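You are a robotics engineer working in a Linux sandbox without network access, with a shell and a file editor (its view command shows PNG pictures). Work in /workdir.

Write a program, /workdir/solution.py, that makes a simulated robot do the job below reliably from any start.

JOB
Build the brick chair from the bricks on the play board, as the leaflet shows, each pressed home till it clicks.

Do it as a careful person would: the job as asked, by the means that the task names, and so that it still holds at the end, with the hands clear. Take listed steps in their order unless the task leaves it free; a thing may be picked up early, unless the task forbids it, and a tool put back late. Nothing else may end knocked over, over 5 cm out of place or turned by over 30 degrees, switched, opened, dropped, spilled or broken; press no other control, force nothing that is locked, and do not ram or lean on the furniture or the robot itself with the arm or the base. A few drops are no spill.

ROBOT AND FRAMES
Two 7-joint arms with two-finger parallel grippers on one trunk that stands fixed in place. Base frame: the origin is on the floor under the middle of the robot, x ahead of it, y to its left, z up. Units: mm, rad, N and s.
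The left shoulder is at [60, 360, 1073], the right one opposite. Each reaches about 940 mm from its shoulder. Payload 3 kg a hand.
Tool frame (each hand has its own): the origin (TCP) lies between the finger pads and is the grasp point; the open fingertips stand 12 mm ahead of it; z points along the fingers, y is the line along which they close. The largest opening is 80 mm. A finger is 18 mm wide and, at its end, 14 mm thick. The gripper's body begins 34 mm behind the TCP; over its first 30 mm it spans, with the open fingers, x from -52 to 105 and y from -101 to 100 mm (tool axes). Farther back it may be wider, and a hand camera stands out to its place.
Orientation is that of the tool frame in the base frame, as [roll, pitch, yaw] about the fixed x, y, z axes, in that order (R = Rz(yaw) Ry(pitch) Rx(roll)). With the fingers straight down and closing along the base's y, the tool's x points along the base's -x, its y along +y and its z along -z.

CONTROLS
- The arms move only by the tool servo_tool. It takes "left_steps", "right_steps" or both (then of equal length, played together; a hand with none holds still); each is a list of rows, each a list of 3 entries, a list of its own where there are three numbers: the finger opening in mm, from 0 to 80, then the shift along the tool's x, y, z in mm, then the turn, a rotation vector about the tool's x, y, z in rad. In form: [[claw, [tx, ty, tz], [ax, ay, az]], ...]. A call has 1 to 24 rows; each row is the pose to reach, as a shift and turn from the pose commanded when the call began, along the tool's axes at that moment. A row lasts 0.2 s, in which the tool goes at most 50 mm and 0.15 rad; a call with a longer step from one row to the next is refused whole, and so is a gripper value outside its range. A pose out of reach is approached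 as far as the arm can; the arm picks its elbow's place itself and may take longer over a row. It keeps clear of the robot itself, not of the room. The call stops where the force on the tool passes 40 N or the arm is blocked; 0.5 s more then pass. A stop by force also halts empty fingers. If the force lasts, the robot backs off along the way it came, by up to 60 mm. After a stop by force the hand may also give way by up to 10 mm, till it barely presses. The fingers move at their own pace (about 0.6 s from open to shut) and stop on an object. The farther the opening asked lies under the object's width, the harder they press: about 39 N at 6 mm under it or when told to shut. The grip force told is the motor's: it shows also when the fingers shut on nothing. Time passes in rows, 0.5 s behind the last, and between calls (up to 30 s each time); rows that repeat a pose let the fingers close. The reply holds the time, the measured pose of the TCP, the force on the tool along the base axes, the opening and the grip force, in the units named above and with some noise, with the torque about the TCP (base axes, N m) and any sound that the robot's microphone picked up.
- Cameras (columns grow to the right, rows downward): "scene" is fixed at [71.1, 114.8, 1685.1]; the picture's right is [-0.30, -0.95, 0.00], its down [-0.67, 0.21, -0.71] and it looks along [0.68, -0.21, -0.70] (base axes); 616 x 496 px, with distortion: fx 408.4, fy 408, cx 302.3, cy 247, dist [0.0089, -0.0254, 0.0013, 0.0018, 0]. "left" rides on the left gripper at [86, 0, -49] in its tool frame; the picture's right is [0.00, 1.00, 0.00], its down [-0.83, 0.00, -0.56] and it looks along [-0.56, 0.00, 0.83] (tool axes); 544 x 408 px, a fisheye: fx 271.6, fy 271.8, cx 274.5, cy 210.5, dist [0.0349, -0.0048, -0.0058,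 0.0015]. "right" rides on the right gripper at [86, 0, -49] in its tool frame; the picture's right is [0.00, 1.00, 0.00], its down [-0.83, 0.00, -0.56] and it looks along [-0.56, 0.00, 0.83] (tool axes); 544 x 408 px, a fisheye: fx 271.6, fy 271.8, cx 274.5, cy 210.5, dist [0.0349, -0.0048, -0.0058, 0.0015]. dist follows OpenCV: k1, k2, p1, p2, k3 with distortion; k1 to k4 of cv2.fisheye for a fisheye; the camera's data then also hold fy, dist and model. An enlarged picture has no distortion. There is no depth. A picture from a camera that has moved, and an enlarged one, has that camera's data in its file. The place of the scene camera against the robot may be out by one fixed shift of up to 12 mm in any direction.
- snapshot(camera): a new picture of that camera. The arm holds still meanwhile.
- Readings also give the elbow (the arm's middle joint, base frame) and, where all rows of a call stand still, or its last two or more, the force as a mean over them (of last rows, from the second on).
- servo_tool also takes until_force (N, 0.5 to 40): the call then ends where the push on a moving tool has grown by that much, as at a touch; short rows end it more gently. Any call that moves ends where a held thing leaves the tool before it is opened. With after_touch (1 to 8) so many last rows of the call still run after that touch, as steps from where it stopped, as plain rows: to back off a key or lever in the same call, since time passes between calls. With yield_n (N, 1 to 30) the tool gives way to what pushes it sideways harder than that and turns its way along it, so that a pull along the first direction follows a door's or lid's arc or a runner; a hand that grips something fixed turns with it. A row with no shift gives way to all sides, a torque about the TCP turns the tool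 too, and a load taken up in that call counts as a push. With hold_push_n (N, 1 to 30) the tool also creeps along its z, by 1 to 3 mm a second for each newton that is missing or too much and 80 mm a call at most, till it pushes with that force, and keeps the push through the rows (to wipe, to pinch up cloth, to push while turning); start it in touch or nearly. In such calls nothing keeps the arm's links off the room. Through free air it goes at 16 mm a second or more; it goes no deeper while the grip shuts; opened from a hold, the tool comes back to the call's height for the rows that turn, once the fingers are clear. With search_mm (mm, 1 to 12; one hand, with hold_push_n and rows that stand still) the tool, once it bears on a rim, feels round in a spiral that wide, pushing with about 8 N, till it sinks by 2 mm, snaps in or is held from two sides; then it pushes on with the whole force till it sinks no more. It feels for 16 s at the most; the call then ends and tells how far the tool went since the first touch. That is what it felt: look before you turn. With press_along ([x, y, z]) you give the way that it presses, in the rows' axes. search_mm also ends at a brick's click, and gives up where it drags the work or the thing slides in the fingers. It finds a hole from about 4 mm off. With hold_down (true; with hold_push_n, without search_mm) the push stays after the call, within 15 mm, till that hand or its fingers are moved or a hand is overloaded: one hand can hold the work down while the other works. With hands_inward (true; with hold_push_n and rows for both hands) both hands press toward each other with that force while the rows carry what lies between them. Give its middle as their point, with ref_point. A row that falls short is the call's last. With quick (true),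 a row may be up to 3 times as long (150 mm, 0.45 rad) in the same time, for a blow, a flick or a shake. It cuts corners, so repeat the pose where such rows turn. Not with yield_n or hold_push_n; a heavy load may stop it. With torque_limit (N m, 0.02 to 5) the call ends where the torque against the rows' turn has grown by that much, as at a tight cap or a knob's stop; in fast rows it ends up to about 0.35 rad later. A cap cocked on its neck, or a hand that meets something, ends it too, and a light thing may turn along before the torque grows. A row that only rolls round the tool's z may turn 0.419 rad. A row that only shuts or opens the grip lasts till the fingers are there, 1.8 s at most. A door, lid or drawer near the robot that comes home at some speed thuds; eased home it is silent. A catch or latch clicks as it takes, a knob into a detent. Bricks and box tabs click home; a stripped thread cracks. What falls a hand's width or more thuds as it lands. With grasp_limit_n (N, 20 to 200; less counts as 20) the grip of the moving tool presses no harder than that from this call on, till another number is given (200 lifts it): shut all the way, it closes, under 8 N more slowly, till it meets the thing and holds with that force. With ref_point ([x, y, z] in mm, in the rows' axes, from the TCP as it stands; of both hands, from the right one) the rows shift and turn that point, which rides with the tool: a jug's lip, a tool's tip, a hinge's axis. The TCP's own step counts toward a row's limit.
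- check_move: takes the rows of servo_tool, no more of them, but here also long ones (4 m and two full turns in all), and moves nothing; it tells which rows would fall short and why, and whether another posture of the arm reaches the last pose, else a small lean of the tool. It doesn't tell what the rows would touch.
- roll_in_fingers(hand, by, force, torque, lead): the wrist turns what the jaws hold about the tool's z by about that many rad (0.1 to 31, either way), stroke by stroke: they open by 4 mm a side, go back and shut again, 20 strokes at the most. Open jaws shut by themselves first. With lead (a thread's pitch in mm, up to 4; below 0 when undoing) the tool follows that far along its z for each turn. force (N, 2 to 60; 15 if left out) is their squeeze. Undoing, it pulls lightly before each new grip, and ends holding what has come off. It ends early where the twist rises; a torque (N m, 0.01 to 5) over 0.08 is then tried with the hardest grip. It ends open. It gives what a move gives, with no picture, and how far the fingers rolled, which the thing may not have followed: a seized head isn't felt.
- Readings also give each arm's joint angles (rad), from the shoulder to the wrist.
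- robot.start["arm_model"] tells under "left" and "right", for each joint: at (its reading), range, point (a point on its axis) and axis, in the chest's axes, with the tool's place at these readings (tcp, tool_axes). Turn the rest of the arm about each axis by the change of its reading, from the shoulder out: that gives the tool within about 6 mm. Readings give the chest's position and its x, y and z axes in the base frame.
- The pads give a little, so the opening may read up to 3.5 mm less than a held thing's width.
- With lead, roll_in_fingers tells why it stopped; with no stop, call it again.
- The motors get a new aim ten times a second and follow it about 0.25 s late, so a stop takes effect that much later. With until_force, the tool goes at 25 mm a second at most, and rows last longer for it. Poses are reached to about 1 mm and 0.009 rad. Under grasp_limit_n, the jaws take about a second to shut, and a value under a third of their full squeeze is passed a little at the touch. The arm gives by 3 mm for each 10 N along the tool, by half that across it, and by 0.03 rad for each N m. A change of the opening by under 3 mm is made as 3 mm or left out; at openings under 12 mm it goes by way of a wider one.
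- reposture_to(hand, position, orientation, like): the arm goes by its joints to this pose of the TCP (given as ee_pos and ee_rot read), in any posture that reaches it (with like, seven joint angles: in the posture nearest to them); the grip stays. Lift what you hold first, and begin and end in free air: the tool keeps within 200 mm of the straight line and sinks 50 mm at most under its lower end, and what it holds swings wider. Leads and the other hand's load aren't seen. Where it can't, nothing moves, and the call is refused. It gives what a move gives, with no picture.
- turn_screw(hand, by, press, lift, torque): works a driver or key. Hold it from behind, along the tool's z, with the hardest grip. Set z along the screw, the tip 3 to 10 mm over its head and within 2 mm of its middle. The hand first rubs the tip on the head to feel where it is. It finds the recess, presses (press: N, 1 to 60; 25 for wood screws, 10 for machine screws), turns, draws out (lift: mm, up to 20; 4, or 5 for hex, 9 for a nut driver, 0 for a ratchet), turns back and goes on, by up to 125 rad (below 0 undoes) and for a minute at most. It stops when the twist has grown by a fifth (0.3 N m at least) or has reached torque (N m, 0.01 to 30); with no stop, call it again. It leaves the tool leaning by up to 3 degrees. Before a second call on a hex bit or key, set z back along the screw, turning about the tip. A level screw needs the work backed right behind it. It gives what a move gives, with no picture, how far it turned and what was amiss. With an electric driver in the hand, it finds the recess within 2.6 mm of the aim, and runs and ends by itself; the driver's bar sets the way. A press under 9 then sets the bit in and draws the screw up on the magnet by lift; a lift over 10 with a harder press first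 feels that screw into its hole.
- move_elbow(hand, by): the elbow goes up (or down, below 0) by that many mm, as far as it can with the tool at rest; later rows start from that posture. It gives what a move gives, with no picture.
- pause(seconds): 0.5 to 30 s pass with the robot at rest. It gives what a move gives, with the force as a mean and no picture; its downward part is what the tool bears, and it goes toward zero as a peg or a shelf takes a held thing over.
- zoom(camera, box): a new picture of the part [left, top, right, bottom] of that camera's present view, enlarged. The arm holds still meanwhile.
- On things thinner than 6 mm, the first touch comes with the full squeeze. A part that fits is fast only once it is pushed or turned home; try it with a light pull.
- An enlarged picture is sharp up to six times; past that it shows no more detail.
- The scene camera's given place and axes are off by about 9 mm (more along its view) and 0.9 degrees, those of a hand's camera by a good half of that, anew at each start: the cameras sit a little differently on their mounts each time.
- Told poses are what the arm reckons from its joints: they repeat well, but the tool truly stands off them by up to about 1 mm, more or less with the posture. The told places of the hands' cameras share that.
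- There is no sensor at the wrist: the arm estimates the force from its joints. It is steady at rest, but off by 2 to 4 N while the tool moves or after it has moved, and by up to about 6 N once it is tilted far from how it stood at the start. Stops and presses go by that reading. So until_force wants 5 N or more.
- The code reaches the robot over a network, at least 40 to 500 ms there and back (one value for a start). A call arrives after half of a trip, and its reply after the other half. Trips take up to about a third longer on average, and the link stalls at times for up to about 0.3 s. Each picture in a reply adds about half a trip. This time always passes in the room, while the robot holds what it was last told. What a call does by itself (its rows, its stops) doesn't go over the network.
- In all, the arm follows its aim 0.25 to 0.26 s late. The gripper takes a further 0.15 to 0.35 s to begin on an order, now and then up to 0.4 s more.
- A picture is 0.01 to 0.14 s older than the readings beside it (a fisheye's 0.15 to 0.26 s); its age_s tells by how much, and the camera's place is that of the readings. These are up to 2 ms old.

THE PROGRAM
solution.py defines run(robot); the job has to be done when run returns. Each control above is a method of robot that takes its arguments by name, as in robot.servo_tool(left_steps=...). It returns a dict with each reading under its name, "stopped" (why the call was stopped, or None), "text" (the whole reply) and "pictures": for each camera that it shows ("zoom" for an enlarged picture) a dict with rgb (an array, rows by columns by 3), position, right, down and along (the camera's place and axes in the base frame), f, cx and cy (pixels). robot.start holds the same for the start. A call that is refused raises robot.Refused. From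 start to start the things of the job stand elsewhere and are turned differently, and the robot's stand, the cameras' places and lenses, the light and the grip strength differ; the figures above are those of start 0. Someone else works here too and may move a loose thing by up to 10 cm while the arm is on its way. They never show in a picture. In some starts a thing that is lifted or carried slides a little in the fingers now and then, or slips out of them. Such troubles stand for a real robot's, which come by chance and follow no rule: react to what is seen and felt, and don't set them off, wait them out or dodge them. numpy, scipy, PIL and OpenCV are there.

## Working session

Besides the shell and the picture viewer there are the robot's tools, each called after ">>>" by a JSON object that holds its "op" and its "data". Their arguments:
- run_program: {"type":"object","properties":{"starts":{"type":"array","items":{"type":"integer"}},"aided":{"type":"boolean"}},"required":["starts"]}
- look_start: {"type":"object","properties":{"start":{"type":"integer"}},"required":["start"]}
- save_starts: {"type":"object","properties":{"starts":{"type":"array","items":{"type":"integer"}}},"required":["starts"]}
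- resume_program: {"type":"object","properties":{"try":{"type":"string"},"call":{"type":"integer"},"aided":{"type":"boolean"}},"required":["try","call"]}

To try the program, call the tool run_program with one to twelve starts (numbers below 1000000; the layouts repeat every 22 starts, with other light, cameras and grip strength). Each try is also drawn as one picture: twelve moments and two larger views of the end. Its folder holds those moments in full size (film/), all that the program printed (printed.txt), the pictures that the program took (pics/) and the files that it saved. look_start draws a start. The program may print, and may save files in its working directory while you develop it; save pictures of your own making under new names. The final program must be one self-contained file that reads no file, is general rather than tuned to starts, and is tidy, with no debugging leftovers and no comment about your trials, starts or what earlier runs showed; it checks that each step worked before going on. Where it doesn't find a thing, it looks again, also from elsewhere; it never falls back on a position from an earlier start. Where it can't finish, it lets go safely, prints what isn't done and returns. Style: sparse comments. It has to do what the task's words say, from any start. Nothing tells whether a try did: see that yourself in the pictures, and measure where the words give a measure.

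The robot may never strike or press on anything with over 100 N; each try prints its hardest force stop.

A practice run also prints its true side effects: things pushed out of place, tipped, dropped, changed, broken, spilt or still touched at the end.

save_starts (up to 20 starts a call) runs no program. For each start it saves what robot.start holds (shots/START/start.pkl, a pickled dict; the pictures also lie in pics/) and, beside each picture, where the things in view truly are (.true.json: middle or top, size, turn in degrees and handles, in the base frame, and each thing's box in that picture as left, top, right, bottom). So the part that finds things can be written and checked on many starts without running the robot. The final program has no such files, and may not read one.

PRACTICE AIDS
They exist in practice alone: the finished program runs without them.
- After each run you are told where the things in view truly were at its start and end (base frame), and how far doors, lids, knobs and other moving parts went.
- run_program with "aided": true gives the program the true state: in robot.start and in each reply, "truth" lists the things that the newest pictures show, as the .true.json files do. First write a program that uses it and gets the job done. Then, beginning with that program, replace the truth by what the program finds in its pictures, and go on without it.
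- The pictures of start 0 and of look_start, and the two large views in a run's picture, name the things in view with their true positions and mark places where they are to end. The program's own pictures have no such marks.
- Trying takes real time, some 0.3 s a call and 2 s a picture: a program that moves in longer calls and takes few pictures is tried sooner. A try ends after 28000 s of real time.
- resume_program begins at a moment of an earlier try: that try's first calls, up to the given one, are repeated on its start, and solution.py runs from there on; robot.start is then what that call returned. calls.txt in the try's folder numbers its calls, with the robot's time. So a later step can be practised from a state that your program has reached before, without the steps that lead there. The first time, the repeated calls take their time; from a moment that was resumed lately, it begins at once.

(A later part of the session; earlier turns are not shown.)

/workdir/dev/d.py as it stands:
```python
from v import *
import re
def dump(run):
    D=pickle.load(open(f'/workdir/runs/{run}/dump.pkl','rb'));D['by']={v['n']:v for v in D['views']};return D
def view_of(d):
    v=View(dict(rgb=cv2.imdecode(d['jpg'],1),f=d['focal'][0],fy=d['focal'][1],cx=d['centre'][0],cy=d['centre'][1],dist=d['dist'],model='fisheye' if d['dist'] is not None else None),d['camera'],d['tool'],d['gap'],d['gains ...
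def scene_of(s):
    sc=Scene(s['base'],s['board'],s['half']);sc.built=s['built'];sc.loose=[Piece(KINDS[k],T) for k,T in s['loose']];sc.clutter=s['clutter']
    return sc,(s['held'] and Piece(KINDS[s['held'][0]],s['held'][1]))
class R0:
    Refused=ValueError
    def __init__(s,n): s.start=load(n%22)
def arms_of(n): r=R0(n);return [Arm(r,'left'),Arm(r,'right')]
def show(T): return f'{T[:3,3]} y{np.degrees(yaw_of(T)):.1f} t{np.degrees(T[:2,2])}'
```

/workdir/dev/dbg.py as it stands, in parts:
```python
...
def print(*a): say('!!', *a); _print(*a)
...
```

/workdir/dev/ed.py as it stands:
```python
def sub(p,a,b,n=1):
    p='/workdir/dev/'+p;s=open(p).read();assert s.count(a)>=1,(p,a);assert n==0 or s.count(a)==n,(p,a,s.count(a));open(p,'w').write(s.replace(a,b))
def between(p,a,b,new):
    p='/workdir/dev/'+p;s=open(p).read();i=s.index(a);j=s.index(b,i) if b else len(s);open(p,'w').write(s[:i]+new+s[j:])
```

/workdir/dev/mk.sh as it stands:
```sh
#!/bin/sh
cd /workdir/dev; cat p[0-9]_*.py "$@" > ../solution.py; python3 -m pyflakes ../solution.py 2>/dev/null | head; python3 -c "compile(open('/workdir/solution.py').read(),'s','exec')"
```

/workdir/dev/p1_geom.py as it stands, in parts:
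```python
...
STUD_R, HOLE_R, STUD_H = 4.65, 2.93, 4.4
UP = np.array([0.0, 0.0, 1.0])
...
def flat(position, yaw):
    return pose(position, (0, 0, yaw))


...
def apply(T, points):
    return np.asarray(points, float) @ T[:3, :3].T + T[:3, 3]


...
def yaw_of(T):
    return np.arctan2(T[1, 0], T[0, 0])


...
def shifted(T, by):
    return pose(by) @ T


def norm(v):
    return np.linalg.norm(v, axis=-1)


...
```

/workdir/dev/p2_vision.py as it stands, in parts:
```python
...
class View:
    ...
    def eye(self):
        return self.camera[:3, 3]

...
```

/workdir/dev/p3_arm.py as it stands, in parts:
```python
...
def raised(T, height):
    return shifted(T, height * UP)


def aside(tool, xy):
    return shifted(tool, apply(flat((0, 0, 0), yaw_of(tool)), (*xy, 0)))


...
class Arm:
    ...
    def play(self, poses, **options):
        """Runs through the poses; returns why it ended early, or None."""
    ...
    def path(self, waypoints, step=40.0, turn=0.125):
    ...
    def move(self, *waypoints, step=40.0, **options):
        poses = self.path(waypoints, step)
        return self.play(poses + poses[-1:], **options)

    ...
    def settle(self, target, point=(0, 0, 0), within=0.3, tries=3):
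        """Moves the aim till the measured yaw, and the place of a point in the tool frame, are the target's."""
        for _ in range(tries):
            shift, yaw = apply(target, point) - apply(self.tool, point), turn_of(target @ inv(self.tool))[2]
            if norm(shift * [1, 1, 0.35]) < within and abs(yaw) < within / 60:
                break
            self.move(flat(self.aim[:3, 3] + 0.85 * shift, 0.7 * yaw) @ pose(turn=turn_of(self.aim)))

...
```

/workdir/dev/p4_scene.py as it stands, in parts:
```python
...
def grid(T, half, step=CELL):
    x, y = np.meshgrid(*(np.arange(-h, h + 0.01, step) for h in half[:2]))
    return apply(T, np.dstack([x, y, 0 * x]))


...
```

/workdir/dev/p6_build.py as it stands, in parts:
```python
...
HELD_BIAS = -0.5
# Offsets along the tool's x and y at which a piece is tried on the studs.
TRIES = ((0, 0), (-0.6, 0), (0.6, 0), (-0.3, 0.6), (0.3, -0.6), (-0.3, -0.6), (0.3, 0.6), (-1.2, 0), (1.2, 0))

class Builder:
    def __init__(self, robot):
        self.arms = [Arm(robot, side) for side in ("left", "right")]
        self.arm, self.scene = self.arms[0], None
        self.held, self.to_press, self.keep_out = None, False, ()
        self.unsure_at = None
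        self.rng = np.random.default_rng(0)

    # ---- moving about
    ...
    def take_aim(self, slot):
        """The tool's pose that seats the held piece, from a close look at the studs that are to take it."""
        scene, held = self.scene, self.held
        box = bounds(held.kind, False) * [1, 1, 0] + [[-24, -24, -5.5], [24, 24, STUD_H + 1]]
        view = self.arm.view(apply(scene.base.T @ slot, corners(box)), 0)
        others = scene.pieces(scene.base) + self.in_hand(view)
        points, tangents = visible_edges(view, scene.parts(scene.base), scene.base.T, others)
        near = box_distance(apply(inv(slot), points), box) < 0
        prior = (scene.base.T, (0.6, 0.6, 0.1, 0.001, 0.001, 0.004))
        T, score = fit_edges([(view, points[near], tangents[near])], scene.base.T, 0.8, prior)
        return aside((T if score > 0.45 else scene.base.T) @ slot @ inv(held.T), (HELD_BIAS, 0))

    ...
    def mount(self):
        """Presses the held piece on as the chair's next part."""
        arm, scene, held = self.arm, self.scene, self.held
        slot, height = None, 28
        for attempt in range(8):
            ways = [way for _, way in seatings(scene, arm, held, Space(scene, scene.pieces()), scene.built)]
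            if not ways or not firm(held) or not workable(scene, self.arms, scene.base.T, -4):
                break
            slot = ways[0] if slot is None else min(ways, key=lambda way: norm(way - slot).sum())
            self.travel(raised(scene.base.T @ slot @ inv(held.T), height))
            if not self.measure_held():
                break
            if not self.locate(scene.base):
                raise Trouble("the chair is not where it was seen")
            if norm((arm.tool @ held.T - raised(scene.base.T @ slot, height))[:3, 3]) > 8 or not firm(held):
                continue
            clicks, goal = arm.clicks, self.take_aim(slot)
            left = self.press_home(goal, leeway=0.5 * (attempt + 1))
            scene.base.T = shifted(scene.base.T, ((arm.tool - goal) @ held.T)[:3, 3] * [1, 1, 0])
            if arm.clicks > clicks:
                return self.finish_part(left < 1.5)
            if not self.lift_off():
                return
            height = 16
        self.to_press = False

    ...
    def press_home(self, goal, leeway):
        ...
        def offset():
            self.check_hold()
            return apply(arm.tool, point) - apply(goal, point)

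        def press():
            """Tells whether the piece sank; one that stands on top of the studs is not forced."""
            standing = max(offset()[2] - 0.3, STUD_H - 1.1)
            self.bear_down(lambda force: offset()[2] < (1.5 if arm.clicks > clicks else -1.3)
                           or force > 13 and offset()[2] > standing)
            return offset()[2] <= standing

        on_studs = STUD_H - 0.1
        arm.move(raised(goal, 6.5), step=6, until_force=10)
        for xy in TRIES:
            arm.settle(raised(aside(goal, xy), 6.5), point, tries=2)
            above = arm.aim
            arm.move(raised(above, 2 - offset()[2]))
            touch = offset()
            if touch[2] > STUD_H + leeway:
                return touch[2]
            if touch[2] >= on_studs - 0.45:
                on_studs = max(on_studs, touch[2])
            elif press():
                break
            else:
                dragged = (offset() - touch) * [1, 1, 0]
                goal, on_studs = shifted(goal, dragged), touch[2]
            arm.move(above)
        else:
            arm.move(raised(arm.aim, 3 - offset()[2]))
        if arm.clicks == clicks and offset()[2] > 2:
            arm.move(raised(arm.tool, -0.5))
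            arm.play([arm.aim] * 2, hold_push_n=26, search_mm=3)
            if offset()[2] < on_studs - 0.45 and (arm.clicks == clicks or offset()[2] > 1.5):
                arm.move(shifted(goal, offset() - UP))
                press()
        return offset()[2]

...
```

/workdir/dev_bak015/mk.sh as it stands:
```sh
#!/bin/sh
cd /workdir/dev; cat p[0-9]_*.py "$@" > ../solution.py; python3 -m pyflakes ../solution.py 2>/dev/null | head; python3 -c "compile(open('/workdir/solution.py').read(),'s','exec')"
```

```bash
cd /workdir/dev; cat > /tmp/e.py <<'E'
import sys;sys.path.insert(0,'/workdir/dev')
from ed import *
P='p6_build.py'
between(P,'# Offsets along the tool','class Builder','''

def next_try(touches, on_studs):
    """The likeliest offset at which a piece slips over its studs, from where and how high it has touched down so far."""
    spots = grid(np.eye(4), (2, 2), 0.1).reshape(-1, 3)
    chance = np.exp(-norm(spots) ** 2)
    for touch in touches:
        near = np.exp(-4 * norm((spots - touch)[:, :2]) ** 2)
        chance *= 1 + near * (4 if touch[2] < on_studs - 0.45 else -0.9)
    return spots[chance.argmax()]


''')
between(P,'        on_studs = STUD_H - 0.1\n','        if arm.clicks == clicks and offset()[2] > 2:','''        touches, on_studs = [], STUD_H - 0.1
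        arm.move(raised(goal, 6.5), step=6, until_force=10)
        for _ in range(12):
            if touches:
                arm.move(above)
            arm.settle(shifted(goal, next_try(touches, on_studs) + 6.5 * UP), point, tries=2)
            above = arm.aim
            arm.move(raised(above, 2 - offset()[2]))
            touch = offset()
            touches.append(touch)
            if touch[2] > STUD_H + leeway:
                return touch[2]
            if touch[2] >= on_studs - 0.45:
                on_studs = max(on_studs, touch[2])
            elif press():
                break
            else:
                goal, on_studs = shifted(goal, (offset() - touch) * [1, 1, 0]), touch[2]
''')
sub(P,'''        for _ in range(12):
            if touches:
                arm.move(above)
            arm.settle(''','''        above = arm.aim
        for _ in range(12):
            if touches:
                arm.move(above)
            arm.settle(''')
sub(P,'''self.take_aim(slot)
''','''self.take_aim(slot)
''')
E
python3 /tmp/e.py; ./mk.sh dbg.py; cat > tt.py <<'E'
from d import *
t=[]
for k in range(12):
    s=next_try(t,4.3);t.append(s+[0,0,4.2]);print(s[:2],end=' ')
E
python3 tt.py; sed -n '/def press_home/,/def tap/p' p6_build.py
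```

```text
[0. 0.] [-0.1 -0.6] [0.1 0.6] [-0.7  0.1] [ 0.7 -0.1] [ 0.5 -0.7] [-0.5  0.7] [-0.7 -0.6] [0.7 0.6] [-0.1 -1.2] [0.1 1.2] [-1.2 -0.1]     def press_home(self, goal, leeway):
        """Sets the held piece on the studs and presses it home; returns how many mm it is left above its place.

        Gives up where the piece touches down more than leeway mm above the studs.
        """
        arm, point, clicks = self.arm, self.held.T[:3, 3], self.arm.clicks

        def offset():
            self.check_hold()
            return apply(arm.tool, point) - apply(goal, point)

        def press():
            """Tells whether the piece sank; one that stands on top of the studs is not forced."""
            standing = max(offset()[2] - 0.3, STUD_H - 1.1)
            self.bear_down(lambda force: offset()[2] < (1.5 if arm.clicks > clicks else -1.3)
                           or force > 13 and offset()[2] > standing)
            return offset()[2] <= standing

        touches, on_studs = [], STUD_H - 0.1
        arm.move(raised(goal, 6.5), step=6, until_force=10)
        above = arm.aim
        for _ in range(12):
            if touches:
                arm.move(above)
            arm.settle(shifted(goal, next_try(touches, on_studs) + 6.5 * UP), point, tries=2)
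            above = arm.aim
            arm.move(raised(above, 2 - offset()[2]))
            touch = offset()
            touches.append(touch)
            if touch[2] > STUD_H + leeway:
                return touch[2]
            if touch[2] >= on_studs - 0.45:
                on_studs = max(on_studs, touch[2])
            elif press():
                break
            else:
                goal, on_studs = shifted(goal, (offset() - touch) * [1, 1, 0]), touch[2]
        if arm.clicks == clicks and offset()[2] > 2:
            arm.move(raised(arm.tool, -0.5))
            arm.play([arm.aim] * 2, hold_push_n=26, search_mm=3)
            if offset()[2] < on_studs - 0.45 and (arm.clicks == clicks or offset()[2] > 1.5):
                arm.move(shifted(goal, offset() - UP))
                press()
        return offset()[2]

    def tap(self, point):
```

```bash
cd /workdir/dev; cat > /tmp/e.py <<'E'
import sys;sys.path.insert(0,'/workdir/dev')
from ed import *
P='p6_build.py'
sub(P,'chance = np.exp(-norm(spots) ** 2)','chance = np.exp(-norm(spots * [1, 1.3, 0]) ** 2)')
sub(P,'''            return apply(arm.tool, point) - apply(goal, point)
''','''            return (apply(arm.tool, point) - apply(goal, point)) @ flat((0, 0, 0), yaw_of(goal))[:3, :3]
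''')
between(P,'        touches, on_studs = [], STUD_H - 0.1\n','        return offset()[2]\n\n    def tap','''        touches, on_studs = [], STUD_H - 0.1
        arm.move(raised(goal, 6.5), step=6, until_force=10)
        for _ in range(12):
            arm.settle(aside(goal, next_try(touches, on_studs) + 6.5 * UP), point, tries=2)
            above = arm.aim
            arm.move(raised(above, 2 - offset()[2]))
            touch = offset()
            touches.append(touch)
            if touch[2] > STUD_H + leeway:
                return touch[2]
            if touch[2] >= on_studs - 0.45:
                on_studs = max(on_studs, touch[2])
            elif press():
                break
            else:
                goal, on_studs = aside(goal, (offset() - touch) * [1, 1, 0]), touch[2]
            arm.move(above)
        else:
            arm.move(raised(goal, 3))
        if arm.clicks == clicks and offset()[2] > 2:
            arm.move(raised(arm.tool, -0.5))
            arm.play([arm.aim] * 2, hold_push_n=26, search_mm=3)
            if offset()[2] < on_studs - 0.45 and (arm.clicks == clicks or offset()[2] > 1.5):
                arm.move(aside(goal, offset() - UP))
                press()
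''')
sub(P,'(HELD_BIAS, 0))','(HELD_BIAS, 0, 0))')
sub('p3_arm.py','''def aside(tool, xy):
    return shifted(tool, apply(flat((0, 0, 0), yaw_of(tool)), (*xy, 0)))''','''def aside(tool, by):
    """The tool shifted along level axes that share its yaw."""
    return shifted(tool, apply(flat((0, 0, 0), yaw_of(tool)), by))''')
E
python3 /tmp/e.py; ./mk.sh dbg.py; python3 tt.py; grep -n "aside(" p*.py
```

```text
[0. 0.] [-0.6  0. ] [0.6 0. ] [ 0.  -0.6] [0.  0.6] [-0.7 -0.5] [0.7 0.5] [ 0.7 -0.5] [-0.7  0.5] [-1.2  0. ] [1.2 0. ] [-0.3 -0.9] p3_arm.py:19:def aside(tool, by):
p6_build.py:228:        return aside((T if score > 0.45 else scene.base.T) @ slot @ inv(held.T), (HELD_BIAS, 0, 0))
p6_build.py:379:            arm.settle(aside(goal, next_try(touches, on_studs) + 6.5 * UP), point, tries=2)
p6_build.py:391:                goal, on_studs = aside(goal, (offset() - touch) * [1, 1, 0]), touch[2]
p6_build.py:399:                arm.move(aside(goal, offset() - UP))
```

>>> {"op": "run_program", "data": {"starts": [56,78,57,58,59,60,62,63,65,66,67,68], "aided": true}}

```text
start 56: the program ran to its end; ended at 893 s after 750 calls; force stops 0; side effects: none; picture: runs/017_start56/film.png
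truly, at the start (base frame, mm): green base plate middle [611.0, -65.0, 794.0], turned -153.0 degrees; brown two-by-two brick middle [548.0, 216.0, 801.0], turned -143.0 degrees; brown two-by-two brick middle [565.0, 78.0, 801.0], turned 7.0 degrees; brown two-by-two brick middle [553.0, 304.0, 796.0], turned 123.0 degrees; brown two-by-two brick middle [887.0, 84.0, 801.0], turned -28.0 degrees; yellow two-by-eight brick middle [838.0, -22.0, 801.0], turned 134.0 degrees; yellow two-by-eight brick middle [690.0, 41.0, 801.0], turned -48.0 degrees; red two-by-six building plate middle [616.0, 239.0, 794.0], turned -66.0 degrees; red two-by-six building plate middle [669.0, 310.0, 794.0], turned -33.0 degrees; yellow two-by-two brick middle [842.0, -128.0, 801.0], turned 65.0 degrees; yellow two-by-two brick middle [438.0, 87.0, 801.0], turned -87.0 degrees; orange two-by-six building plate middle [766.0, 199.0, 794.0], turned -134.0 degrees; yellow two-by-two brick middle [645.0, 147.0, 801.0], turned -125.0 degrees; yellow two-by-two brick middle [748.0, -56.0, 801.0], turned -104.0 degrees; orange two-by-six brick middle [506.0, 138.0, 801.0], turned -46.0 degrees; tennis ball middle [709.0, 384.0, 813.0], turned -39.0 degrees
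truly, at the end (base frame, mm): green base plate middle [649.0, 4.0, 794.0], turned -144.0 degrees; brown two-by-two brick middle [651.0, -54.0, 807.0], turned -144.0 degrees; brown two-by-two brick middle [703.0, -16.0, 807.0], turned 36.0 degrees; brown two-by-two brick middle [647.0, 62.0, 807.0], turned 126.0 degrees; brown two-by-two brick middle [595.0, 24.0, 807.0], turned 36.0 degrees; yellow two-by-eight brick middle [623.0, -15.0, 826.0], turned -54.0 degrees; yellow two-by-eight brick middle [675.0, 23.0, 826.0], turned -54.0 degrees; red two-by-six building plate middle [649.0, 4.0, 839.0], turned -144.0 degrees; red two-by-six building plate middle [621.0, 43.0, 839.0], turned -144.0 degrees; yellow two-by-two brick middle [651.0, -54.0, 871.0], turned 36.0 degrees; yellow two-by-two brick middle [651.0, -54.0, 846.0], turned -54.0 degrees; orange two-by-six building plate middle [677.0, -35.0, 858.0], turned -144.0 degrees; yellow two-by-two brick middle [703.0, -16.0, 871.0], turned -54.0 degrees; yellow two-by-two brick middle [703.0, -16.0, 846.0], turned 36.0 degrees; orange two-by-six brick middle [677.0, -35.0, 890.0], turned -144.0 degrees; charging stand middle [495.0, 637.0, 826.0], turned -45.0 degrees
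truly, parts that move: storage box left latch turns from 0 (shut) to 120 (open) degrees: -0 at the start, -0 to -0 on the way, -0 at the end
The chair is built.

start 78: the program ran to its end; ended at 1479 s after 1170 calls; force stops 0; side effects: none; picture: runs/017_start78/film.png
truly, at the start (base frame, mm): green base plate middle [611.0, -65.0, 794.0], turned -153.0 degrees; brown two-by-two brick middle [548.0, 216.0, 801.0], turned -143.0 degrees; brown two-by-two brick middle [565.0, 78.0, 801.0], turned 7.0 degrees; brown two-by-two brick middle [553.0, 304.0, 796.0], turned 123.0 degrees; brown two-by-two brick middle [887.0, 84.0, 801.0], turned -28.0 degrees; yellow two-by-eight brick middle [838.0, -22.0, 801.0], turned 134.0 degrees; yellow two-by-eight brick middle [690.0, 41.0, 801.0], turned -48.0 degrees; red two-by-six building plate middle [616.0, 239.0, 794.0], turned -66.0 degrees; red two-by-six building plate middle [669.0, 310.0, 794.0], turned -33.0 degrees; yellow two-by-two brick middle [842.0, -128.0, 801.0], turned 65.0 degrees; yellow two-by-two brick middle [438.0, 87.0, 801.0], turned -87.0 degrees; orange two-by-six building plate middle [766.0, 199.0, 794.0], turned -134.0 degrees; yellow two-by-two brick middle [645.0, 147.0, 801.0], turned -125.0 degrees; yellow two-by-two brick middle [748.0, -56.0, 801.0], turned -104.0 degrees; orange two-by-six brick middle [506.0, 138.0, 801.0], turned -46.0 degrees; tennis ball middle [709.0, 384.0, 813.0], turned -39.0 degrees
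truly, at the end (base frame, mm): green base plate middle [660.0, -19.0, 794.0], turned -154.0 degrees; brown two-by-two brick middle [653.0, -76.0, 807.0], turned -154.0 degrees; brown two-by-two brick middle [710.0, -48.0, 807.0], turned 26.0 degrees; brown two-by-two brick middle [667.0, 38.0, 807.0], turned 116.0 degrees; brown two-by-two brick middle [610.0, 10.0, 807.0], turned 26.0 degrees; yellow two-by-eight brick middle [631.0, -33.0, 826.0], turned 116.0 degrees; yellow two-by-eight brick middle [689.0, -5.0, 826.0], turned -64.0 degrees; red two-by-six building plate middle [660.0, -19.0, 839.0], turned -154.0 degrees; red two-by-six building plate middle [639.0, 24.0, 839.0], turned -154.0 degrees; yellow two-by-two brick middle [653.0, -77.0, 871.0], turned 26.0 degrees; yellow two-by-two brick middle [653.0, -76.0, 846.0], turned -64.0 degrees; orange two-by-six building plate middle [681.0, -62.0, 858.0], turned -154.0 degrees; yellow two-by-two brick middle [710.0, -48.0, 871.0], turned -64.0 degrees; yellow two-by-two brick middle [710.0, -48.0, 846.0], turned -154.0 degrees; orange two-by-six brick middle [681.0, -62.0, 890.0], turned -154.0 degrees; charging stand middle [495.0, 637.0, 826.0], turned -45.0 degrees
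truly, parts that move: storage box left latch turns from 0 (shut) to 120 (open) degrees: -0 at the start, -0 to -0 on the way, -0 at the end
Trying again: the orange 2x6 brick is not where it was seen
The chair is built.

start 57: the program ran to its end; ended at 896 s after 746 calls; force stops 0; side effects: none; picture: runs/017_start57/film.png
truly, at the start (base frame, mm): green base plate middle [624.0, -148.0, 794.0], turned 133.0 degrees; brown two-by-two brick middle [714.0, 174.0, 801.0], turned -154.0 degrees; brown two-by-two brick middle [824.0, -163.0, 801.0], turned 9.0 degrees; brown two-by-two brick middle [655.0, 288.0, 792.0], turned -76.0 degrees; brown two-by-two brick middle [865.0, -202.0, 801.0], turned 156.0 degrees; yellow two-by-eight brick middle [794.0, -293.0, 801.0], turned 41.0 degrees; yellow two-by-eight brick middle [622.0, 105.0, 801.0], turned -46.0 degrees; red two-by-six building plate middle [448.0, -21.0, 790.0], turned 128.0 degrees; red two-by-six building plate middle [755.0, 83.0, 794.0], turned 131.0 degrees; yellow two-by-two brick middle [683.0, -255.0, 792.0], turned 148.0 degrees; yellow two-by-two brick middle [692.0, -31.0, 801.0], turned -150.0 degrees; orange two-by-six building plate middle [579.0, -68.0, 794.0], turned 48.0 degrees; yellow two-by-two brick middle [751.0, -226.0, 801.0], turned -66.0 degrees; yellow two-by-two brick middle [802.0, 113.0, 801.0], turned 161.0 degrees; orange two-by-six brick middle [480.0, 59.0, 801.0], turned -52.0 degrees; tennis ball middle [747.0, 338.0, 813.0], turned -44.0 degrees
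truly, at the end (base frame, mm): green base plate middle [735.0, -147.0, 794.0], turned 133.0 degrees; brown two-by-two brick middle [678.0, -157.0, 807.0], turned -137.0 degrees; brown two-by-two brick middle [748.0, -91.0, 807.0], turned -47.0 degrees; brown two-by-two brick middle [792.0, -137.0, 807.0], turned -137.0 degrees; brown two-by-two brick middle [722.0, -203.0, 807.0], turned -47.0 degrees; yellow two-by-eight brick middle [757.0, -170.0, 826.0], turned 43.0 degrees; yellow two-by-eight brick middle [713.0, -124.0, 826.0], turned -137.0 degrees; red two-by-six building plate middle [770.0, -114.0, 839.0], turned -47.0 degrees; red two-by-six building plate middle [735.0, -147.0, 839.0], turned 133.0 degrees; yellow two-by-two brick middle [722.0, -203.0, 871.0], turned 133.0 degrees; yellow two-by-two brick middle [678.0, -157.0, 846.0], turned 133.0 degrees; orange two-by-six building plate middle [700.0, -180.0, 858.0], turned 133.0 degrees; yellow two-by-two brick middle [722.0, -203.0, 846.0], turned -137.0 degrees; yellow two-by-two brick middle [678.0, -157.0, 871.0], turned 133.0 degrees; orange two-by-six brick middle [700.0, -180.0, 891.0], turned -47.0 degrees; charging stand middle [530.0, 531.0, 826.0], turned -45.0 degrees
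truly, parts that move: storage box left latch turns from 0 (shut) to 120 (open) degrees: -0 at the start, -0 to -0 on the way, -0 at the end; scale tare button slides from 0 (shut) to 2 (open) mm: -0 at the start, -0 to -0 on the way, -0 at the end
Trying again: the brown 2x2 brick is not where it was seen
Trying again: the fingers did not get round the red 2x6 plate
Trying again: the fingers did not get round the red 2x6 plate
Trying again: the fingers did not get round the red 2x6 plate
Trying again: the fingers did not get round the red 2x6 plate
The chair is built.

start 58: the program ran to its end; ended at 783 s after 615 calls; force stops 0; side effects: none; picture: runs/017_start58/film.png
truly, at the start (base frame, mm): green base plate middle [671.0, -42.0, 794.0], turned -44.0 degrees; brown two-by-two brick middle [606.0, 121.0, 801.0], turned 139.0 degrees; brown two-by-two brick middle [732.0, -199.0, 801.0], turned 131.0 degrees; brown two-by-two brick middle [612.0, 267.0, 800.0], turned 6.0 degrees; brown two-by-two brick middle [729.0, 112.0, 801.0], turned 41.0 degrees; yellow two-by-eight brick middle [864.0, -183.0, 801.0], turned 40.0 degrees; yellow two-by-eight brick middle [628.0, 46.0, 801.0], turned 33.0 degrees; red two-by-six building plate middle [628.0, 178.0, 794.0], turned 137.0 degrees; red two-by-six building plate middle [696.0, 204.0, 794.0], turned -19.0 degrees; yellow two-by-two brick middle [520.0, 127.0, 801.0], turned 156.0 degrees; yellow two-by-two brick middle [560.0, 83.0, 801.0], turned -173.0 degrees; orange two-by-six building plate middle [467.0, 39.0, 793.0], turned -76.0 degrees; yellow two-by-two brick middle [785.0, 249.0, 792.0], turned 164.0 degrees; yellow two-by-two brick middle [814.0, 45.0, 801.0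], turned 90.0 degrees; orange two-by-six brick middle [821.0, 140.0, 801.0], turned 38.0 degrees; tennis ball middle [747.0, 367.0, 813.0], turned -55.0 degrees
truly, at the end (base frame, mm): green base plate middle [684.0, -38.0, 794.0], turned -43.0 degrees; brown two-by-two brick middle [628.0, -51.0, 807.0], turned 137.0 degrees; brown two-by-two brick middle [674.0, -95.0, 807.0], turned 137.0 degrees; brown two-by-two brick middle [693.0, 19.0, 807.0], turned 47.0 degrees; brown two-by-two brick middle [740.0, -25.0, 807.0], turned 47.0 degrees; yellow two-by-eight brick middle [660.0, -16.0, 826.0], turned 47.0 degrees; yellow two-by-eight brick middle [707.0, -60.0, 826.0], turned 47.0 degrees; red two-by-six building plate middle [717.0, -3.0, 839.0], turned 137.0 degrees; red two-by-six building plate middle [684.0, -38.0, 839.0], turned -43.0 degrees; yellow two-by-two brick middle [628.0, -51.0, 846.0], turned 137.0 degrees; yellow two-by-two brick middle [674.0, -95.0, 846.0], turned 137.0 degrees; orange two-by-six building plate middle [651.0, -73.0, 858.0], turned -43.0 degrees; yellow two-by-two brick middle [674.0, -95.0, 871.0], turned 47.0 degrees; yellow two-by-two brick middle [628.0, -51.0, 871.0], turned -133.0 degrees; orange two-by-six brick middle [651.0, -73.0, 890.0], turned -43.0 degrees; charging stand middle [530.0, 601.0, 826.0], turned -45.0 degrees
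truly, parts that move: scale tare button slides from 0 (shut) to 2 (open) mm: -0 at the start, -0 to -0 on the way, -0 at the end; storage box left latch turns from 0 (shut) to 120 (open) degrees: -0 at the start, -0 to -0 on the way, -0 at the end
The chair is built.

start 59: the program ran to its end; ended at 1270 s after 976 calls; force stops 0; side effects: none; picture: runs/017_start59/film.png
truly, at the start (base frame, mm): green base plate middle [641.0, 77.0, 794.0], turned -92.0 degrees; brown two-by-two brick middle [636.0, 352.0, 801.0], turned 131.0 degrees; brown two-by-two brick middle [816.0, 215.0, 801.0], turned 74.0 degrees; brown two-by-two brick middle [522.0, 286.0, 797.0], turned -135.0 degrees; brown two-by-two brick middle [815.0, -41.0, 801.0], turned 25.0 degrees; yellow two-by-eight brick middle [864.0, 22.0, 801.0], turned 133.0 degrees; yellow two-by-eight brick middle [713.0, 170.0, 801.0], turned 133.0 degrees; red two-by-six building plate middle [466.0, 147.0, 794.0], turned -73.0 degrees; red two-by-six building plate middle [775.0, 314.0, 791.0], turned 136.0 degrees; yellow two-by-two brick middle [697.0, -122.0, 797.0], turned 104.0 degrees; yellow two-by-two brick middle [628.0, 253.0, 801.0], turned -25.0 degrees; orange two-by-six building plate middle [687.0, -48.0, 794.0], turned -136.0 degrees; yellow two-by-two brick middle [884.0, 87.0, 801.0], turned -118.0 degrees; yellow two-by-two brick middle [757.0, -92.0, 801.0], turned -144.0 degrees; orange two-by-six brick middle [533.0, 187.0, 801.0], turned -46.0 degrees; tennis ball middle [737.0, 478.0, 813.0], turned -35.0 degrees
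truly, at the end (base frame, mm): green base plate middle [660.0, 61.0, 794.0], turned -93.0 degrees; brown two-by-two brick middle [707.0, 27.0, 807.0], turned 87.0 degrees; brown two-by-two brick middle [710.0, 91.0, 807.0], turned -3.0 degrees; brown two-by-two brick middle [614.0, 96.0, 807.0], turned 177.0 degrees; brown two-by-two brick middle [611.0, 32.0, 807.0], turned 87.0 degrees; yellow two-by-eight brick middle [659.0, 29.0, 826.0], turned 177.0 degrees; yellow two-by-eight brick middle [662.0, 93.0, 826.0], turned 177.0 degrees; red two-by-six building plate middle [612.0, 63.0, 839.0], turned -93.0 degrees; red two-by-six building plate middle [660.0, 61.0, 839.0], turned 87.0 degrees; yellow two-by-two brick middle [710.0, 91.0, 871.0], turned 87.0 degrees; yellow two-by-two brick middle [707.0, 27.0, 846.0], turned -3.0 degrees; orange two-by-six building plate middle [708.0, 59.0, 858.0], turned -93.0 degrees; yellow two-by-two brick middle [710.0, 91.0, 846.0], turned -3.0 degrees; yellow two-by-two brick middle [707.0, 27.0, 871.0], turned 177.0 degrees; orange two-by-six brick middle [708.0, 59.0, 890.0], turned -93.0 degrees
Trying again: the brown 2x2 brick is no longer between the fingers
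Trying again: the right hand finds no free way
Trying again: the right hand finds no free way
Trying again: the right hand finds no free way
Trying again: the yellow 2x2 brick lies less handy than it seemed
The chair is built.

start 60: the program ran to its end; ended at 1325 s after 991 calls; force stops 0; side effects: none; picture: runs/017_start60/film.png
truly, at the start (base frame, mm): green base plate middle [655.0, -21.0, 794.0], turned -44.0 degrees; brown two-by-two brick middle [742.0, 250.0, 801.0], turned 113.0 degrees; brown two-by-two brick middle [813.0, -174.0, 801.0], turned -91.0 degrees; brown two-by-two brick middle [648.0, 93.0, 801.0], turned -86.0 degrees; brown two-by-two brick middle [748.0, -231.0, 798.0], turned 15.0 degrees; yellow two-by-eight brick middle [865.0, -40.0, 801.0], turned 134.0 degrees; yellow two-by-eight brick middle [712.0, 105.0, 801.0], turned 134.0 degrees; red two-by-six building plate middle [652.0, 231.0, 794.0], turned 111.0 degrees; red two-by-six building plate middle [817.0, 179.0, 794.0], turned 174.0 degrees; yellow two-by-two brick middle [889.0, -154.0, 798.0], turned -16.0 degrees; yellow two-by-two brick middle [448.0, 149.0, 797.0], turned -2.0 degrees; orange two-by-six building plate middle [468.0, 66.0, 794.0], turned 16.0 degrees; yellow two-by-two brick middle [640.0, 342.0, 797.0], turned 46.0 degrees; yellow two-by-two brick middle [831.0, -111.0, 801.0], turned 27.0 degrees; orange two-by-six brick middle [532.0, 119.0, 801.0], turned -45.0 degrees; play board middle [720.0, 48.0, 784.0], turned -44.0 degrees
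truly, at the end (base frame, mm): green base plate middle [660.0, -37.0, 794.0], turned -50.0 degrees; brown two-by-two brick middle [644.0, -92.0, 807.0], turned 40.0 degrees; brown two-by-two brick middle [718.0, -30.0, 807.0], turned -140.0 degrees; brown two-by-two brick middle [603.0, -44.0, 807.0], turned -140.0 degrees; brown two-by-two brick middle [676.0, 19.0, 807.0], turned -50.0 degrees; yellow two-by-eight brick middle [681.0, -61.0, 826.0], turned -140.0 degrees; yellow two-by-eight brick middle [639.0, -13.0, 826.0], turned 40.0 degrees; red two-by-six building plate middle [660.0, -37.0, 839.0], turned 130.0 degrees; red two-by-six building plate middle [697.0, -6.0, 839.0], turned 130.0 degrees; yellow two-by-two brick middle [644.0, -92.0, 846.0], turned -49.0 degrees; yellow two-by-two brick middle [644.0, -92.0, 871.0], turned 40.0 degrees; orange two-by-six building plate middle [624.0, -68.0, 858.0], turned 130.0 degrees; yellow two-by-two brick middle [603.0, -44.0, 871.0], turned 40.0 degrees; yellow two-by-two brick middle [603.0, -44.0, 846.0], turned 40.0 degrees; orange two-by-six brick middle [624.0, -68.0, 890.0], turned -50.0 degrees; charging stand middle [530.0, 601.0, 826.0], turned -45.0 degrees
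truly, parts that move: scale tare button slides from 0 (shut) to 2 (open) mm: -0 at the start, -0 to -0 on the way, -0 at the end; storage box left latch turns from 0 (shut) to 120 (open) degrees: -0 at the start, -0 to -0 on the way, -0 at the end
Trying again: the brown 2x2 brick is not where it was seen
Trying again: the brown 2x2 brick is no longer between the fingers
The chair is built.

start 62: the program ran to its end; ended at 980 s after 806 calls; force stops 0; side effects: none; picture: runs/017_start62/film.png
truly, at the start (base frame, mm): green base plate middle [664.0, 74.0, 794.0], turned 142.0 degrees; brown two-by-two brick middle [422.0, 182.0, 801.0], turned -52.0 degrees; brown two-by-two brick middle [774.0, -32.0, 801.0], turned -83.0 degrees; brown two-by-two brick middle [767.0, 199.0, 801.0], turned 75.0 degrees; brown two-by-two brick middle [846.0, -49.0, 801.0], turned -16.0 degrees; yellow two-by-eight brick middle [900.0, 133.0, 801.0], turned -116.0 degrees; yellow two-by-eight brick middle [696.0, 178.0, 801.0], turned 136.0 degrees; red two-by-six building plate middle [619.0, 326.0, 794.0], turned 35.0 degrees; red two-by-six building plate middle [726.0, 292.0, 794.0], turned -131.0 degrees; yellow two-by-two brick middle [653.0, -59.0, 801.0], turned 166.0 degrees; yellow two-by-two brick middle [579.0, 235.0, 801.0], turned -149.0 degrees; orange two-by-six building plate middle [471.0, 116.0, 794.0], turned 72.0 degrees; yellow two-by-two brick middle [877.0, 9.0, 801.0], turned -10.0 degrees; yellow two-by-two brick middle [787.0, -105.0, 801.0], turned -131.0 degrees; orange two-by-six brick middle [516.0, 189.0, 801.0], turned -44.0 degrees; play board middle [706.0, 122.0, 784.0], turned -43.0 degrees
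truly, at the end (base frame, mm): green base plate middle [672.0, 67.0, 794.0], turned 142.0 degrees; brown two-by-two brick middle [617.0, 49.0, 807.0], turned -38.0 degrees; brown two-by-two brick middle [727.0, 85.0, 807.0], turned -128.0 degrees; brown two-by-two brick middle [668.0, 10.0, 807.0], turned 52.0 degrees; brown two-by-two brick middle [677.0, 125.0, 807.0], turned -38.0 degrees; yellow two-by-eight brick middle [697.0, 47.0, 826.0], turned -128.0 degrees; yellow two-by-eight brick middle [647.0, 87.0, 826.0], turned 52.0 degrees; red two-by-six building plate middle [702.0, 105.0, 839.0], turned -38.0 degrees; red two-by-six building plate middle [672.0, 67.0, 839.0], turned -38.0 degrees; yellow two-by-two brick middle [668.0, 10.0, 871.0], turned 142.0 degrees; yellow two-by-two brick middle [668.0, 10.0, 845.0], turned 142.0 degrees; orange two-by-six building plate middle [643.0, 30.0, 858.0], turned 142.0 degrees; yellow two-by-two brick middle [618.0, 49.0, 871.0], turned 142.0 degrees; yellow two-by-two brick middle [617.0, 49.0, 846.0], turned -128.0 degrees; orange two-by-six brick middle [643.0, 30.0, 890.0], turned -38.0 degrees
truly, parts that move: storage box left latch turns from 0 (shut) to 120 (open) degrees: -0 at the start, -0 to -0 on the way, -0 at the end
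Trying again: the yellow 2x8 brick lies less handy than it seemed
Trying again: the right hand finds no free way
Trying again: the right hand finds no free way
Trying again: the right hand finds no free way
Trying again: the yellow 2x2 brick lies less handy than it seemed
The chair is built.

start 63: the program ran to its end; ended at 198 s after 143 calls; force stops 0; side effects: none; picture: runs/017_start63/film.png
truly, at the start (base frame, mm): green base plate middle [907.0, -64.0, 794.0], turned 164.0 degrees; brown two-by-two brick middle [623.0, -54.0, 801.0], turned -148.0 degrees; brown two-by-two brick middle [810.0, 95.0, 801.0], turned 17.0 degrees; brown two-by-two brick middle [627.0, 190.0, 792.0], turned -43.0 degrees; brown two-by-two brick middle [815.0, -234.0, 801.0], turned -108.0 degrees; yellow two-by-eight brick middle [867.0, -324.0, 798.0], turned -152.0 degrees; yellow two-by-eight brick middle [749.0, -7.0, 801.0], turned 133.0 degrees; red two-by-six building plate middle [651.0, 89.0, 794.0], turned 136.0 degrees; red two-by-six building plate middle [742.0, 85.0, 794.0], turned 129.0 degrees; yellow two-by-two brick middle [627.0, 32.0, 801.0], turned -53.0 degrees; yellow two-by-two brick middle [682.0, -76.0, 801.0], turned 148.0 degrees; orange two-by-six building plate middle [528.0, -29.0, 794.0], turned -46.0 degrees; yellow two-by-two brick middle [740.0, 161.0, 801.0], turned -142.0 degrees; yellow two-by-two brick middle [735.0, -245.0, 801.0], turned -34.0 degrees; orange two-by-six brick middle [641.0, -166.0, 801.0], turned 143.0 degrees; tennis ball middle [780.0, 264.0, 813.0], turned -42.0 degrees
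truly, at the end (base frame, mm): green base plate middle [907.0, -64.0, 794.0], turned 164.0 degrees; brown two-by-two brick middle [623.0, -54.0, 801.0], turned -148.0 degrees; brown two-by-two brick middle [810.0, 95.0, 801.0], turned 17.0 degrees; brown two-by-two brick middle [627.0, 190.0, 792.0], turned -43.0 degrees; brown two-by-two brick middle [815.0, -234.0, 801.0], turned -108.0 degrees; yellow two-by-eight brick middle [867.0, -324.0, 798.0], turned -152.0 degrees; yellow two-by-eight brick middle [749.0, -7.0, 801.0], turned 133.0 degrees; red two-by-six building plate middle [651.0, 89.0, 794.0], turned 136.0 degrees; red two-by-six building plate middle [742.0, 85.0, 794.0], turned 129.0 degrees; yellow two-by-two brick middle [627.0, 32.0, 801.0], turned -53.0 degrees; yellow two-by-two brick middle [682.0, -76.0, 801.0], turned 148.0 degrees; orange two-by-six building plate middle [528.0, -29.0, 794.0], turned -46.0 degrees; yellow two-by-two brick middle [740.0, 161.0, 801.0], turned -142.0 degrees; yellow two-by-two brick middle [735.0, -245.0, 801.0], turned -34.0 degrees; orange two-by-six brick middle [641.0, -166.0, 801.0], turned 143.0 degrees; charging stand middle [566.0, 495.0, 826.0], turned -45.0 degrees
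truly, parts that move: scale tare button slides from 0 (shut) to 2 (open) mm: -0 at the start, -0 to -0 on the way, -0 at the end
Trying again: the chair cannot be brought to a good place
Trying again: the chair cannot be brought to a good place
Trying again: the chair cannot be brought to a good place
Trying again: the chair cannot be brought to a good place
Trying again: the chair cannot be brought to a good place
Trying again: the chair cannot be brought to a good place
Trying again: the chair cannot be brought to a good place
Trying again: the chair cannot be brought to a good place
Trying again: the chair cannot be brought to a good place
Trying again: the chair cannot be brought to a good place
Trying again: the chair cannot be brought to a good place
Not done, as the chair cannot be brought to a good place. Still to go on: brown 2x2 brick, brown 2x2 brick, brown 2x2 brick, brown 2x2 brick, yellow 2x8 brick, yellow 2x8 brick, red 2x6 plate, red 2x6 plate, yellow 2x2 brick, yellow 2x2 brick, orange 2x6 plate, yellow 2x2 brick, yellow 2x2 brick, orange 2x6 brick

start 65: the program ran to its end; ended at 760 s after 625 calls; force stops 0; side effects: none; picture: runs/017_start65/film.png
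truly, at the start (base frame, mm): green base plate middle [655.0, -167.0, 794.0], turned -45.0 degrees; brown two-by-two brick middle [785.0, 102.0, 797.0], turned -95.0 degrees; brown two-by-two brick middle [689.0, -333.0, 796.0], turned 130.0 degrees; brown two-by-two brick middle [815.0, 36.0, 801.0], turned 10.0 degrees; brown two-by-two brick middle [777.0, -363.0, 801.0], turned 32.0 degrees; yellow two-by-eight brick middle [874.0, -100.0, 801.0], turned 31.0 degrees; yellow two-by-eight brick middle [713.0, -42.0, 801.0], turned 133.0 degrees; red two-by-six building plate middle [597.0, 125.0, 794.0], turned -135.0 degrees; red two-by-six building plate middle [675.0, 88.0, 794.0], turned 26.0 degrees; yellow two-by-two brick middle [837.0, -325.0, 801.0], turned -40.0 degrees; yellow two-by-two brick middle [784.0, -29.0, 801.0], turned 141.0 degrees; orange two-by-six building plate middle [455.0, -90.0, 792.0], turned 97.0 degrees; yellow two-by-two brick middle [623.0, -61.0, 801.0], turned -16.0 degrees; yellow two-by-two brick middle [671.0, -271.0, 801.0], turned -31.0 degrees; orange two-by-six brick middle [534.0, -25.0, 801.0], turned -46.0 degrees; play board middle [721.0, -99.0, 784.0], turned -45.0 degrees
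truly, at the end (base frame, mm): green base plate middle [664.0, -167.0, 794.0], turned -44.0 degrees; brown two-by-two brick middle [675.0, -110.0, 807.0], turned -134.0 degrees; brown two-by-two brick middle [608.0, -179.0, 807.0], turned 136.0 degrees; brown two-by-two brick middle [721.0, -154.0, 807.0], turned -134.0 degrees; brown two-by-two brick middle [654.0, -223.0, 807.0], turned 46.0 degrees; yellow two-by-eight brick middle [687.0, -189.0, 826.0], turned -134.0 degrees; yellow two-by-eight brick middle [641.0, -144.0, 826.0], turned 46.0 degrees; red two-by-six building plate middle [698.0, -132.0, 839.0], turned -44.0 degrees; red two-by-six building plate middle [664.0, -167.0, 839.0], turned 136.0 degrees; yellow two-by-two brick middle [654.0, -223.0, 846.0], turned -44.0 degrees; yellow two-by-two brick middle [608.0, -179.0, 846.0], turned 136.0 degrees; orange two-by-six building plate middle [631.0, -201.0, 858.0], turned 136.0 degrees; yellow two-by-two brick middle [654.0, -223.0, 871.0], turned -44.0 degrees; yellow two-by-two brick middle [608.0, -179.0, 871.0], turned -134.0 degrees; orange two-by-six brick middle [631.0, -201.0, 890.0], turned -44.0 degrees; charging stand middle [530.0, 460.0, 826.0], turned -45.0 degrees
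truly, parts that move: scale tare button slides from 0 (shut) to 2 (open) mm: -0 at the start, -0 to -0 on the way, -0 at the end
Trying again: the yellow 2x2 brick is not where it was seen
Trying again: the yellow 2x2 brick lies less handy than it seemed
The chair is built.

start 66: the program ran to its end; ended at 1682 s after 1247 calls; force stops 0; side effects: none; picture: runs/017_start66/film.png
truly, at the start (base frame, mm): green base plate middle [532.0, -51.0, 794.0], turned -27.0 degrees; brown two-by-two brick middle [658.0, -1.0, 801.0], turned -9.0 degrees; brown two-by-two brick middle [772.0, -174.0, 801.0], turned 124.0 degrees; brown two-by-two brick middle [648.0, 223.0, 801.0], turned 158.0 degrees; brown two-by-two brick middle [724.0, 178.0, 801.0], turned 64.0 degrees; yellow two-by-eight brick middle [844.0, -139.0, 801.0], turned 160.0 degrees; yellow two-by-eight brick middle [653.0, 87.0, 801.0], turned 133.0 degrees; red two-by-six building plate middle [556.0, 183.0, 794.0], turned 136.0 degrees; red two-by-six building plate middle [683.0, 136.0, 794.0], turned -42.0 degrees; yellow two-by-two brick middle [723.0, -76.0, 801.0], turned 82.0 degrees; yellow two-by-two brick middle [560.0, 330.0, 792.0], turned 141.0 degrees; orange two-by-six building plate middle [432.0, 65.0, 794.0], turned -45.0 degrees; yellow two-by-two brick middle [627.0, -203.0, 796.0], turned -116.0 degrees; yellow two-by-two brick middle [682.0, -129.0, 801.0], turned 79.0 degrees; orange two-by-six brick middle [448.0, 129.0, 801.0], turned -31.0 degrees; tennis ball middle [664.0, 378.0, 813.0], turned -45.0 degrees
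truly, at the end (base frame, mm): green base plate middle [564.0, 16.0, 794.0], turned -25.0 degrees; brown two-by-two brick middle [573.0, -42.0, 807.0], turned -25.0 degrees; brown two-by-two brick middle [515.0, -14.0, 807.0], turned 155.0 degrees; brown two-by-two brick middle [556.0, 73.0, 807.0], turned -25.0 degrees; brown two-by-two brick middle [614.0, 45.0, 807.0], turned -115.0 degrees; yellow two-by-eight brick middle [535.0, 29.0, 826.0], turned -115.0 degrees; yellow two-by-eight brick middle [593.0, 2.0, 826.0], turned 65.0 degrees; red two-by-six building plate middle [585.0, 59.0, 839.0], turned 155.0 degrees; red two-by-six building plate middle [564.0, 16.0, 839.0], turned -25.0 degrees; yellow two-by-two brick middle [515.0, -14.0, 846.0], turned 65.0 degrees; yellow two-by-two brick middle [518.0, 334.0, 797.0], turned -51.0 degrees; orange two-by-six building plate middle [544.0, -28.0, 858.0], turned -25.0 degrees; yellow two-by-two brick middle [573.0, -42.0, 871.0], turned -115.0 degrees; yellow two-by-two brick middle [573.0, -42.0, 846.0], turned 65.0 degrees; orange two-by-six brick middle [448.0, 129.0, 801.0], turned -31.0 degrees
truly, parts that move: storage box left latch turns from 0 (shut) to 120 (open) degrees: -0 at the start, -0 to -0 on the way, -0 at the end
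Trying again: the yellow 2x2 brick is no longer between the fingers
Trying again: the yellow 2x2 brick is no longer between the fingers
Trying again: no yellow 2x2 brick is to be seen
Trying again: no yellow 2x2 brick is to be seen
Trying again: no yellow 2x2 brick is to be seen
Trying again: no yellow 2x2 brick is to be seen
Trying again: no yellow 2x2 brick is to be seen
Trying again: no yellow 2x2 brick is to be seen
Trying again: no yellow 2x2 brick is to be seen
Trying again: no yellow 2x2 brick is to be seen
Trying again: no yellow 2x2 brick is to be seen
Trying again: no yellow 2x2 brick is to be seen
Trying again: no yellow 2x2 brick is to be seen
Not done, as no yellow 2x2 brick is to be seen. Still to go on: yellow 2x2 brick, orange 2x6 brick

start 67: the program ran to its end; ended at 1597 s after 1082 calls; force stops 3, the hardest at 40 N; side effects: none; picture: runs/017_start67/film.png
truly, at the start (base frame, mm): green base plate middle [491.0, 61.0, 794.0], turned -92.0 degrees; brown two-by-two brick middle [599.0, 82.0, 801.0], turned 147.0 degrees; brown two-by-two brick middle [552.0, -34.0, 801.0], turned -134.0 degrees; brown two-by-two brick middle [645.0, -9.0, 801.0], turned -150.0 degrees; brown two-by-two brick middle [671.0, 87.0, 801.0], turned 74.0 degrees; yellow two-by-eight brick middle [547.0, -191.0, 801.0], turned 86.0 degrees; yellow two-by-eight brick middle [529.0, 162.0, 801.0], turned 1.0 degrees; red two-by-six building plate middle [625.0, 241.0, 794.0], turned 89.0 degrees; red two-by-six building plate middle [684.0, 185.0, 794.0], turned 90.0 degrees; yellow two-by-two brick middle [393.0, -121.0, 796.0], turned -84.0 degrees; yellow two-by-two brick middle [410.0, 283.0, 797.0], turned 20.0 degrees; orange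 two-by-six building plate middle [678.0, 338.0, 785.0], turned 0.0 degrees; yellow two-by-two brick middle [774.0, 155.0, 797.0], turned -103.0 degrees; yellow two-by-two brick middle [629.0, -157.0, 801.0], turned -168.0 degrees; orange two-by-six brick middle [550.0, 300.0, 801.0], turned 75.0 degrees; storage box left latch middle [769.0, -236.0, 926.0], turned to -0.0 degrees (shut 0.0, open 120.0)
truly, at the end (base frame, mm): green base plate middle [500.0, 61.0, 794.0], turned -87.0 degrees; brown two-by-two brick middle [550.0, 32.0, 807.0], turned 93.0 degrees; brown two-by-two brick middle [451.0, 91.0, 807.0], turned -177.0 degrees; brown two-by-two brick middle [546.0, 96.0, 807.0], turned -177.0 degrees; brown two-by-two brick middle [454.0, 27.0, 807.0], turned 93.0 degrees; yellow two-by-eight brick middle [502.0, 29.0, 826.0], turned 3.0 degrees; yellow two-by-eight brick middle [499.0, 93.0, 826.0], turned 3.0 degrees; red two-by-six building plate middle [500.0, 61.0, 839.0], turned 93.0 degrees; red two-by-six building plate middle [452.0, 59.0, 839.0], turned 93.0 degrees; yellow two-by-two brick middle [550.0, 32.0, 846.0], turned -87.0 degrees; yellow two-by-two brick middle [550.0, 32.0, 871.0], turned 93.0 degrees; orange two-by-six building plate middle [548.0, 64.0, 858.0], turned -87.0 degrees; yellow two-by-two brick middle [547.0, 96.0, 871.0], turned -177.0 degrees; yellow two-by-two brick middle [547.0, 96.0, 846.0], turned -177.0 degrees; orange two-by-six brick middle [548.0, 64.0, 890.0], turned 93.0 degrees
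truly, parts that move: storage box left latch turns from 0 (shut) to 120 (open) degrees: -0 at the start, -0 to -0 on the way, -0 at the end
Trying again: the right hand was stopped on its way: out of reach
The chair is built.

start 68: the program ran to its end; ended at 806 s after 536 calls; force stops 0; side effects: none; picture: runs/017_start68/film.png
truly, at the start (base frame, mm): green base plate middle [620.0, -69.0, 794.0], turned -44.0 degrees; brown two-by-two brick middle [568.0, -3.0, 801.0], turned 112.0 degrees; brown two-by-two brick middle [753.0, -102.0, 801.0], turned 71.0 degrees; brown two-by-two brick middle [552.0, 257.0, 792.0], turned -144.0 degrees; brown two-by-two brick middle [816.0, -184.0, 801.0], turned 61.0 degrees; yellow two-by-eight brick middle [855.0, -115.0, 801.0], turned -32.0 degrees; yellow two-by-eight brick middle [640.0, 216.0, 801.0], turned 5.0 degrees; red two-by-six building plate middle [577.0, 150.0, 794.0], turned 137.0 degrees; red two-by-six building plate middle [742.0, 141.0, 794.0], turned 12.0 degrees; yellow two-by-two brick middle [745.0, -232.0, 801.0], turned -43.0 degrees; yellow two-by-two brick middle [604.0, 41.0, 801.0], turned 177.0 degrees; orange two-by-six building plate middle [423.0, 86.0, 794.0], turned -52.0 degrees; yellow two-by-two brick middle [708.0, -154.0, 801.0], turned 50.0 degrees; yellow two-by-two brick middle [806.0, -256.0, 797.0], turned 121.0 degrees; orange two-by-six brick middle [500.0, 129.0, 801.0], turned 168.0 degrees; tennis ball middle [694.0, 331.0, 813.0], turned -32.0 degrees
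truly, at the end (base frame, mm): green base plate middle [624.0, -70.0, 794.0], turned -44.0 degrees; brown two-by-two brick middle [613.0, -127.0, 807.0], turned 136.0 degrees; brown two-by-two brick middle [680.0, -58.0, 807.0], turned 46.0 degrees; brown two-by-two brick middle [567.0, -83.0, 807.0], turned -134.0 degrees; brown two-by-two brick middle [634.0, -14.0, 807.0], turned 46.0 degrees; yellow two-by-eight brick middle [647.0, -93.0, 826.0], turned 46.0 degrees; yellow two-by-eight brick middle [601.0, -48.0, 826.0], turned -134.0 degrees; red two-by-six building plate middle [657.0, -36.0, 839.0], turned 136.0 degrees; red two-by-six building plate middle [624.0, -70.0, 839.0], turned -44.0 degrees; yellow two-by-two brick middle [568.0, -83.0, 846.0], turned -44.0 degrees; yellow two-by-two brick middle [614.0, -127.0, 871.0], turned 136.0 degrees; orange two-by-six building plate middle [591.0, -105.0, 858.0], turned -44.0 degrees; yellow two-by-two brick middle [613.0, -127.0, 846.0], turned -44.0 degrees; yellow two-by-two brick middle [568.0, -83.0, 871.0], turned 136.0 degrees; orange two-by-six brick middle [591.0, -105.0, 890.0], turned 136.0 degrees; charging stand middle [495.0, 566.0, 826.0], turned -45.0 degrees
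truly, parts that move: storage box left latch turns from 0 (shut) to 120 (open) degrees: -0 at the start, -0 to -0 on the way, -0 at the end; puzzle cube top layer turns from 0 (shut) to 360 (open) degrees: -0 at the start, -0 to -0 on the way, -0 at the end
The chair is built.
```

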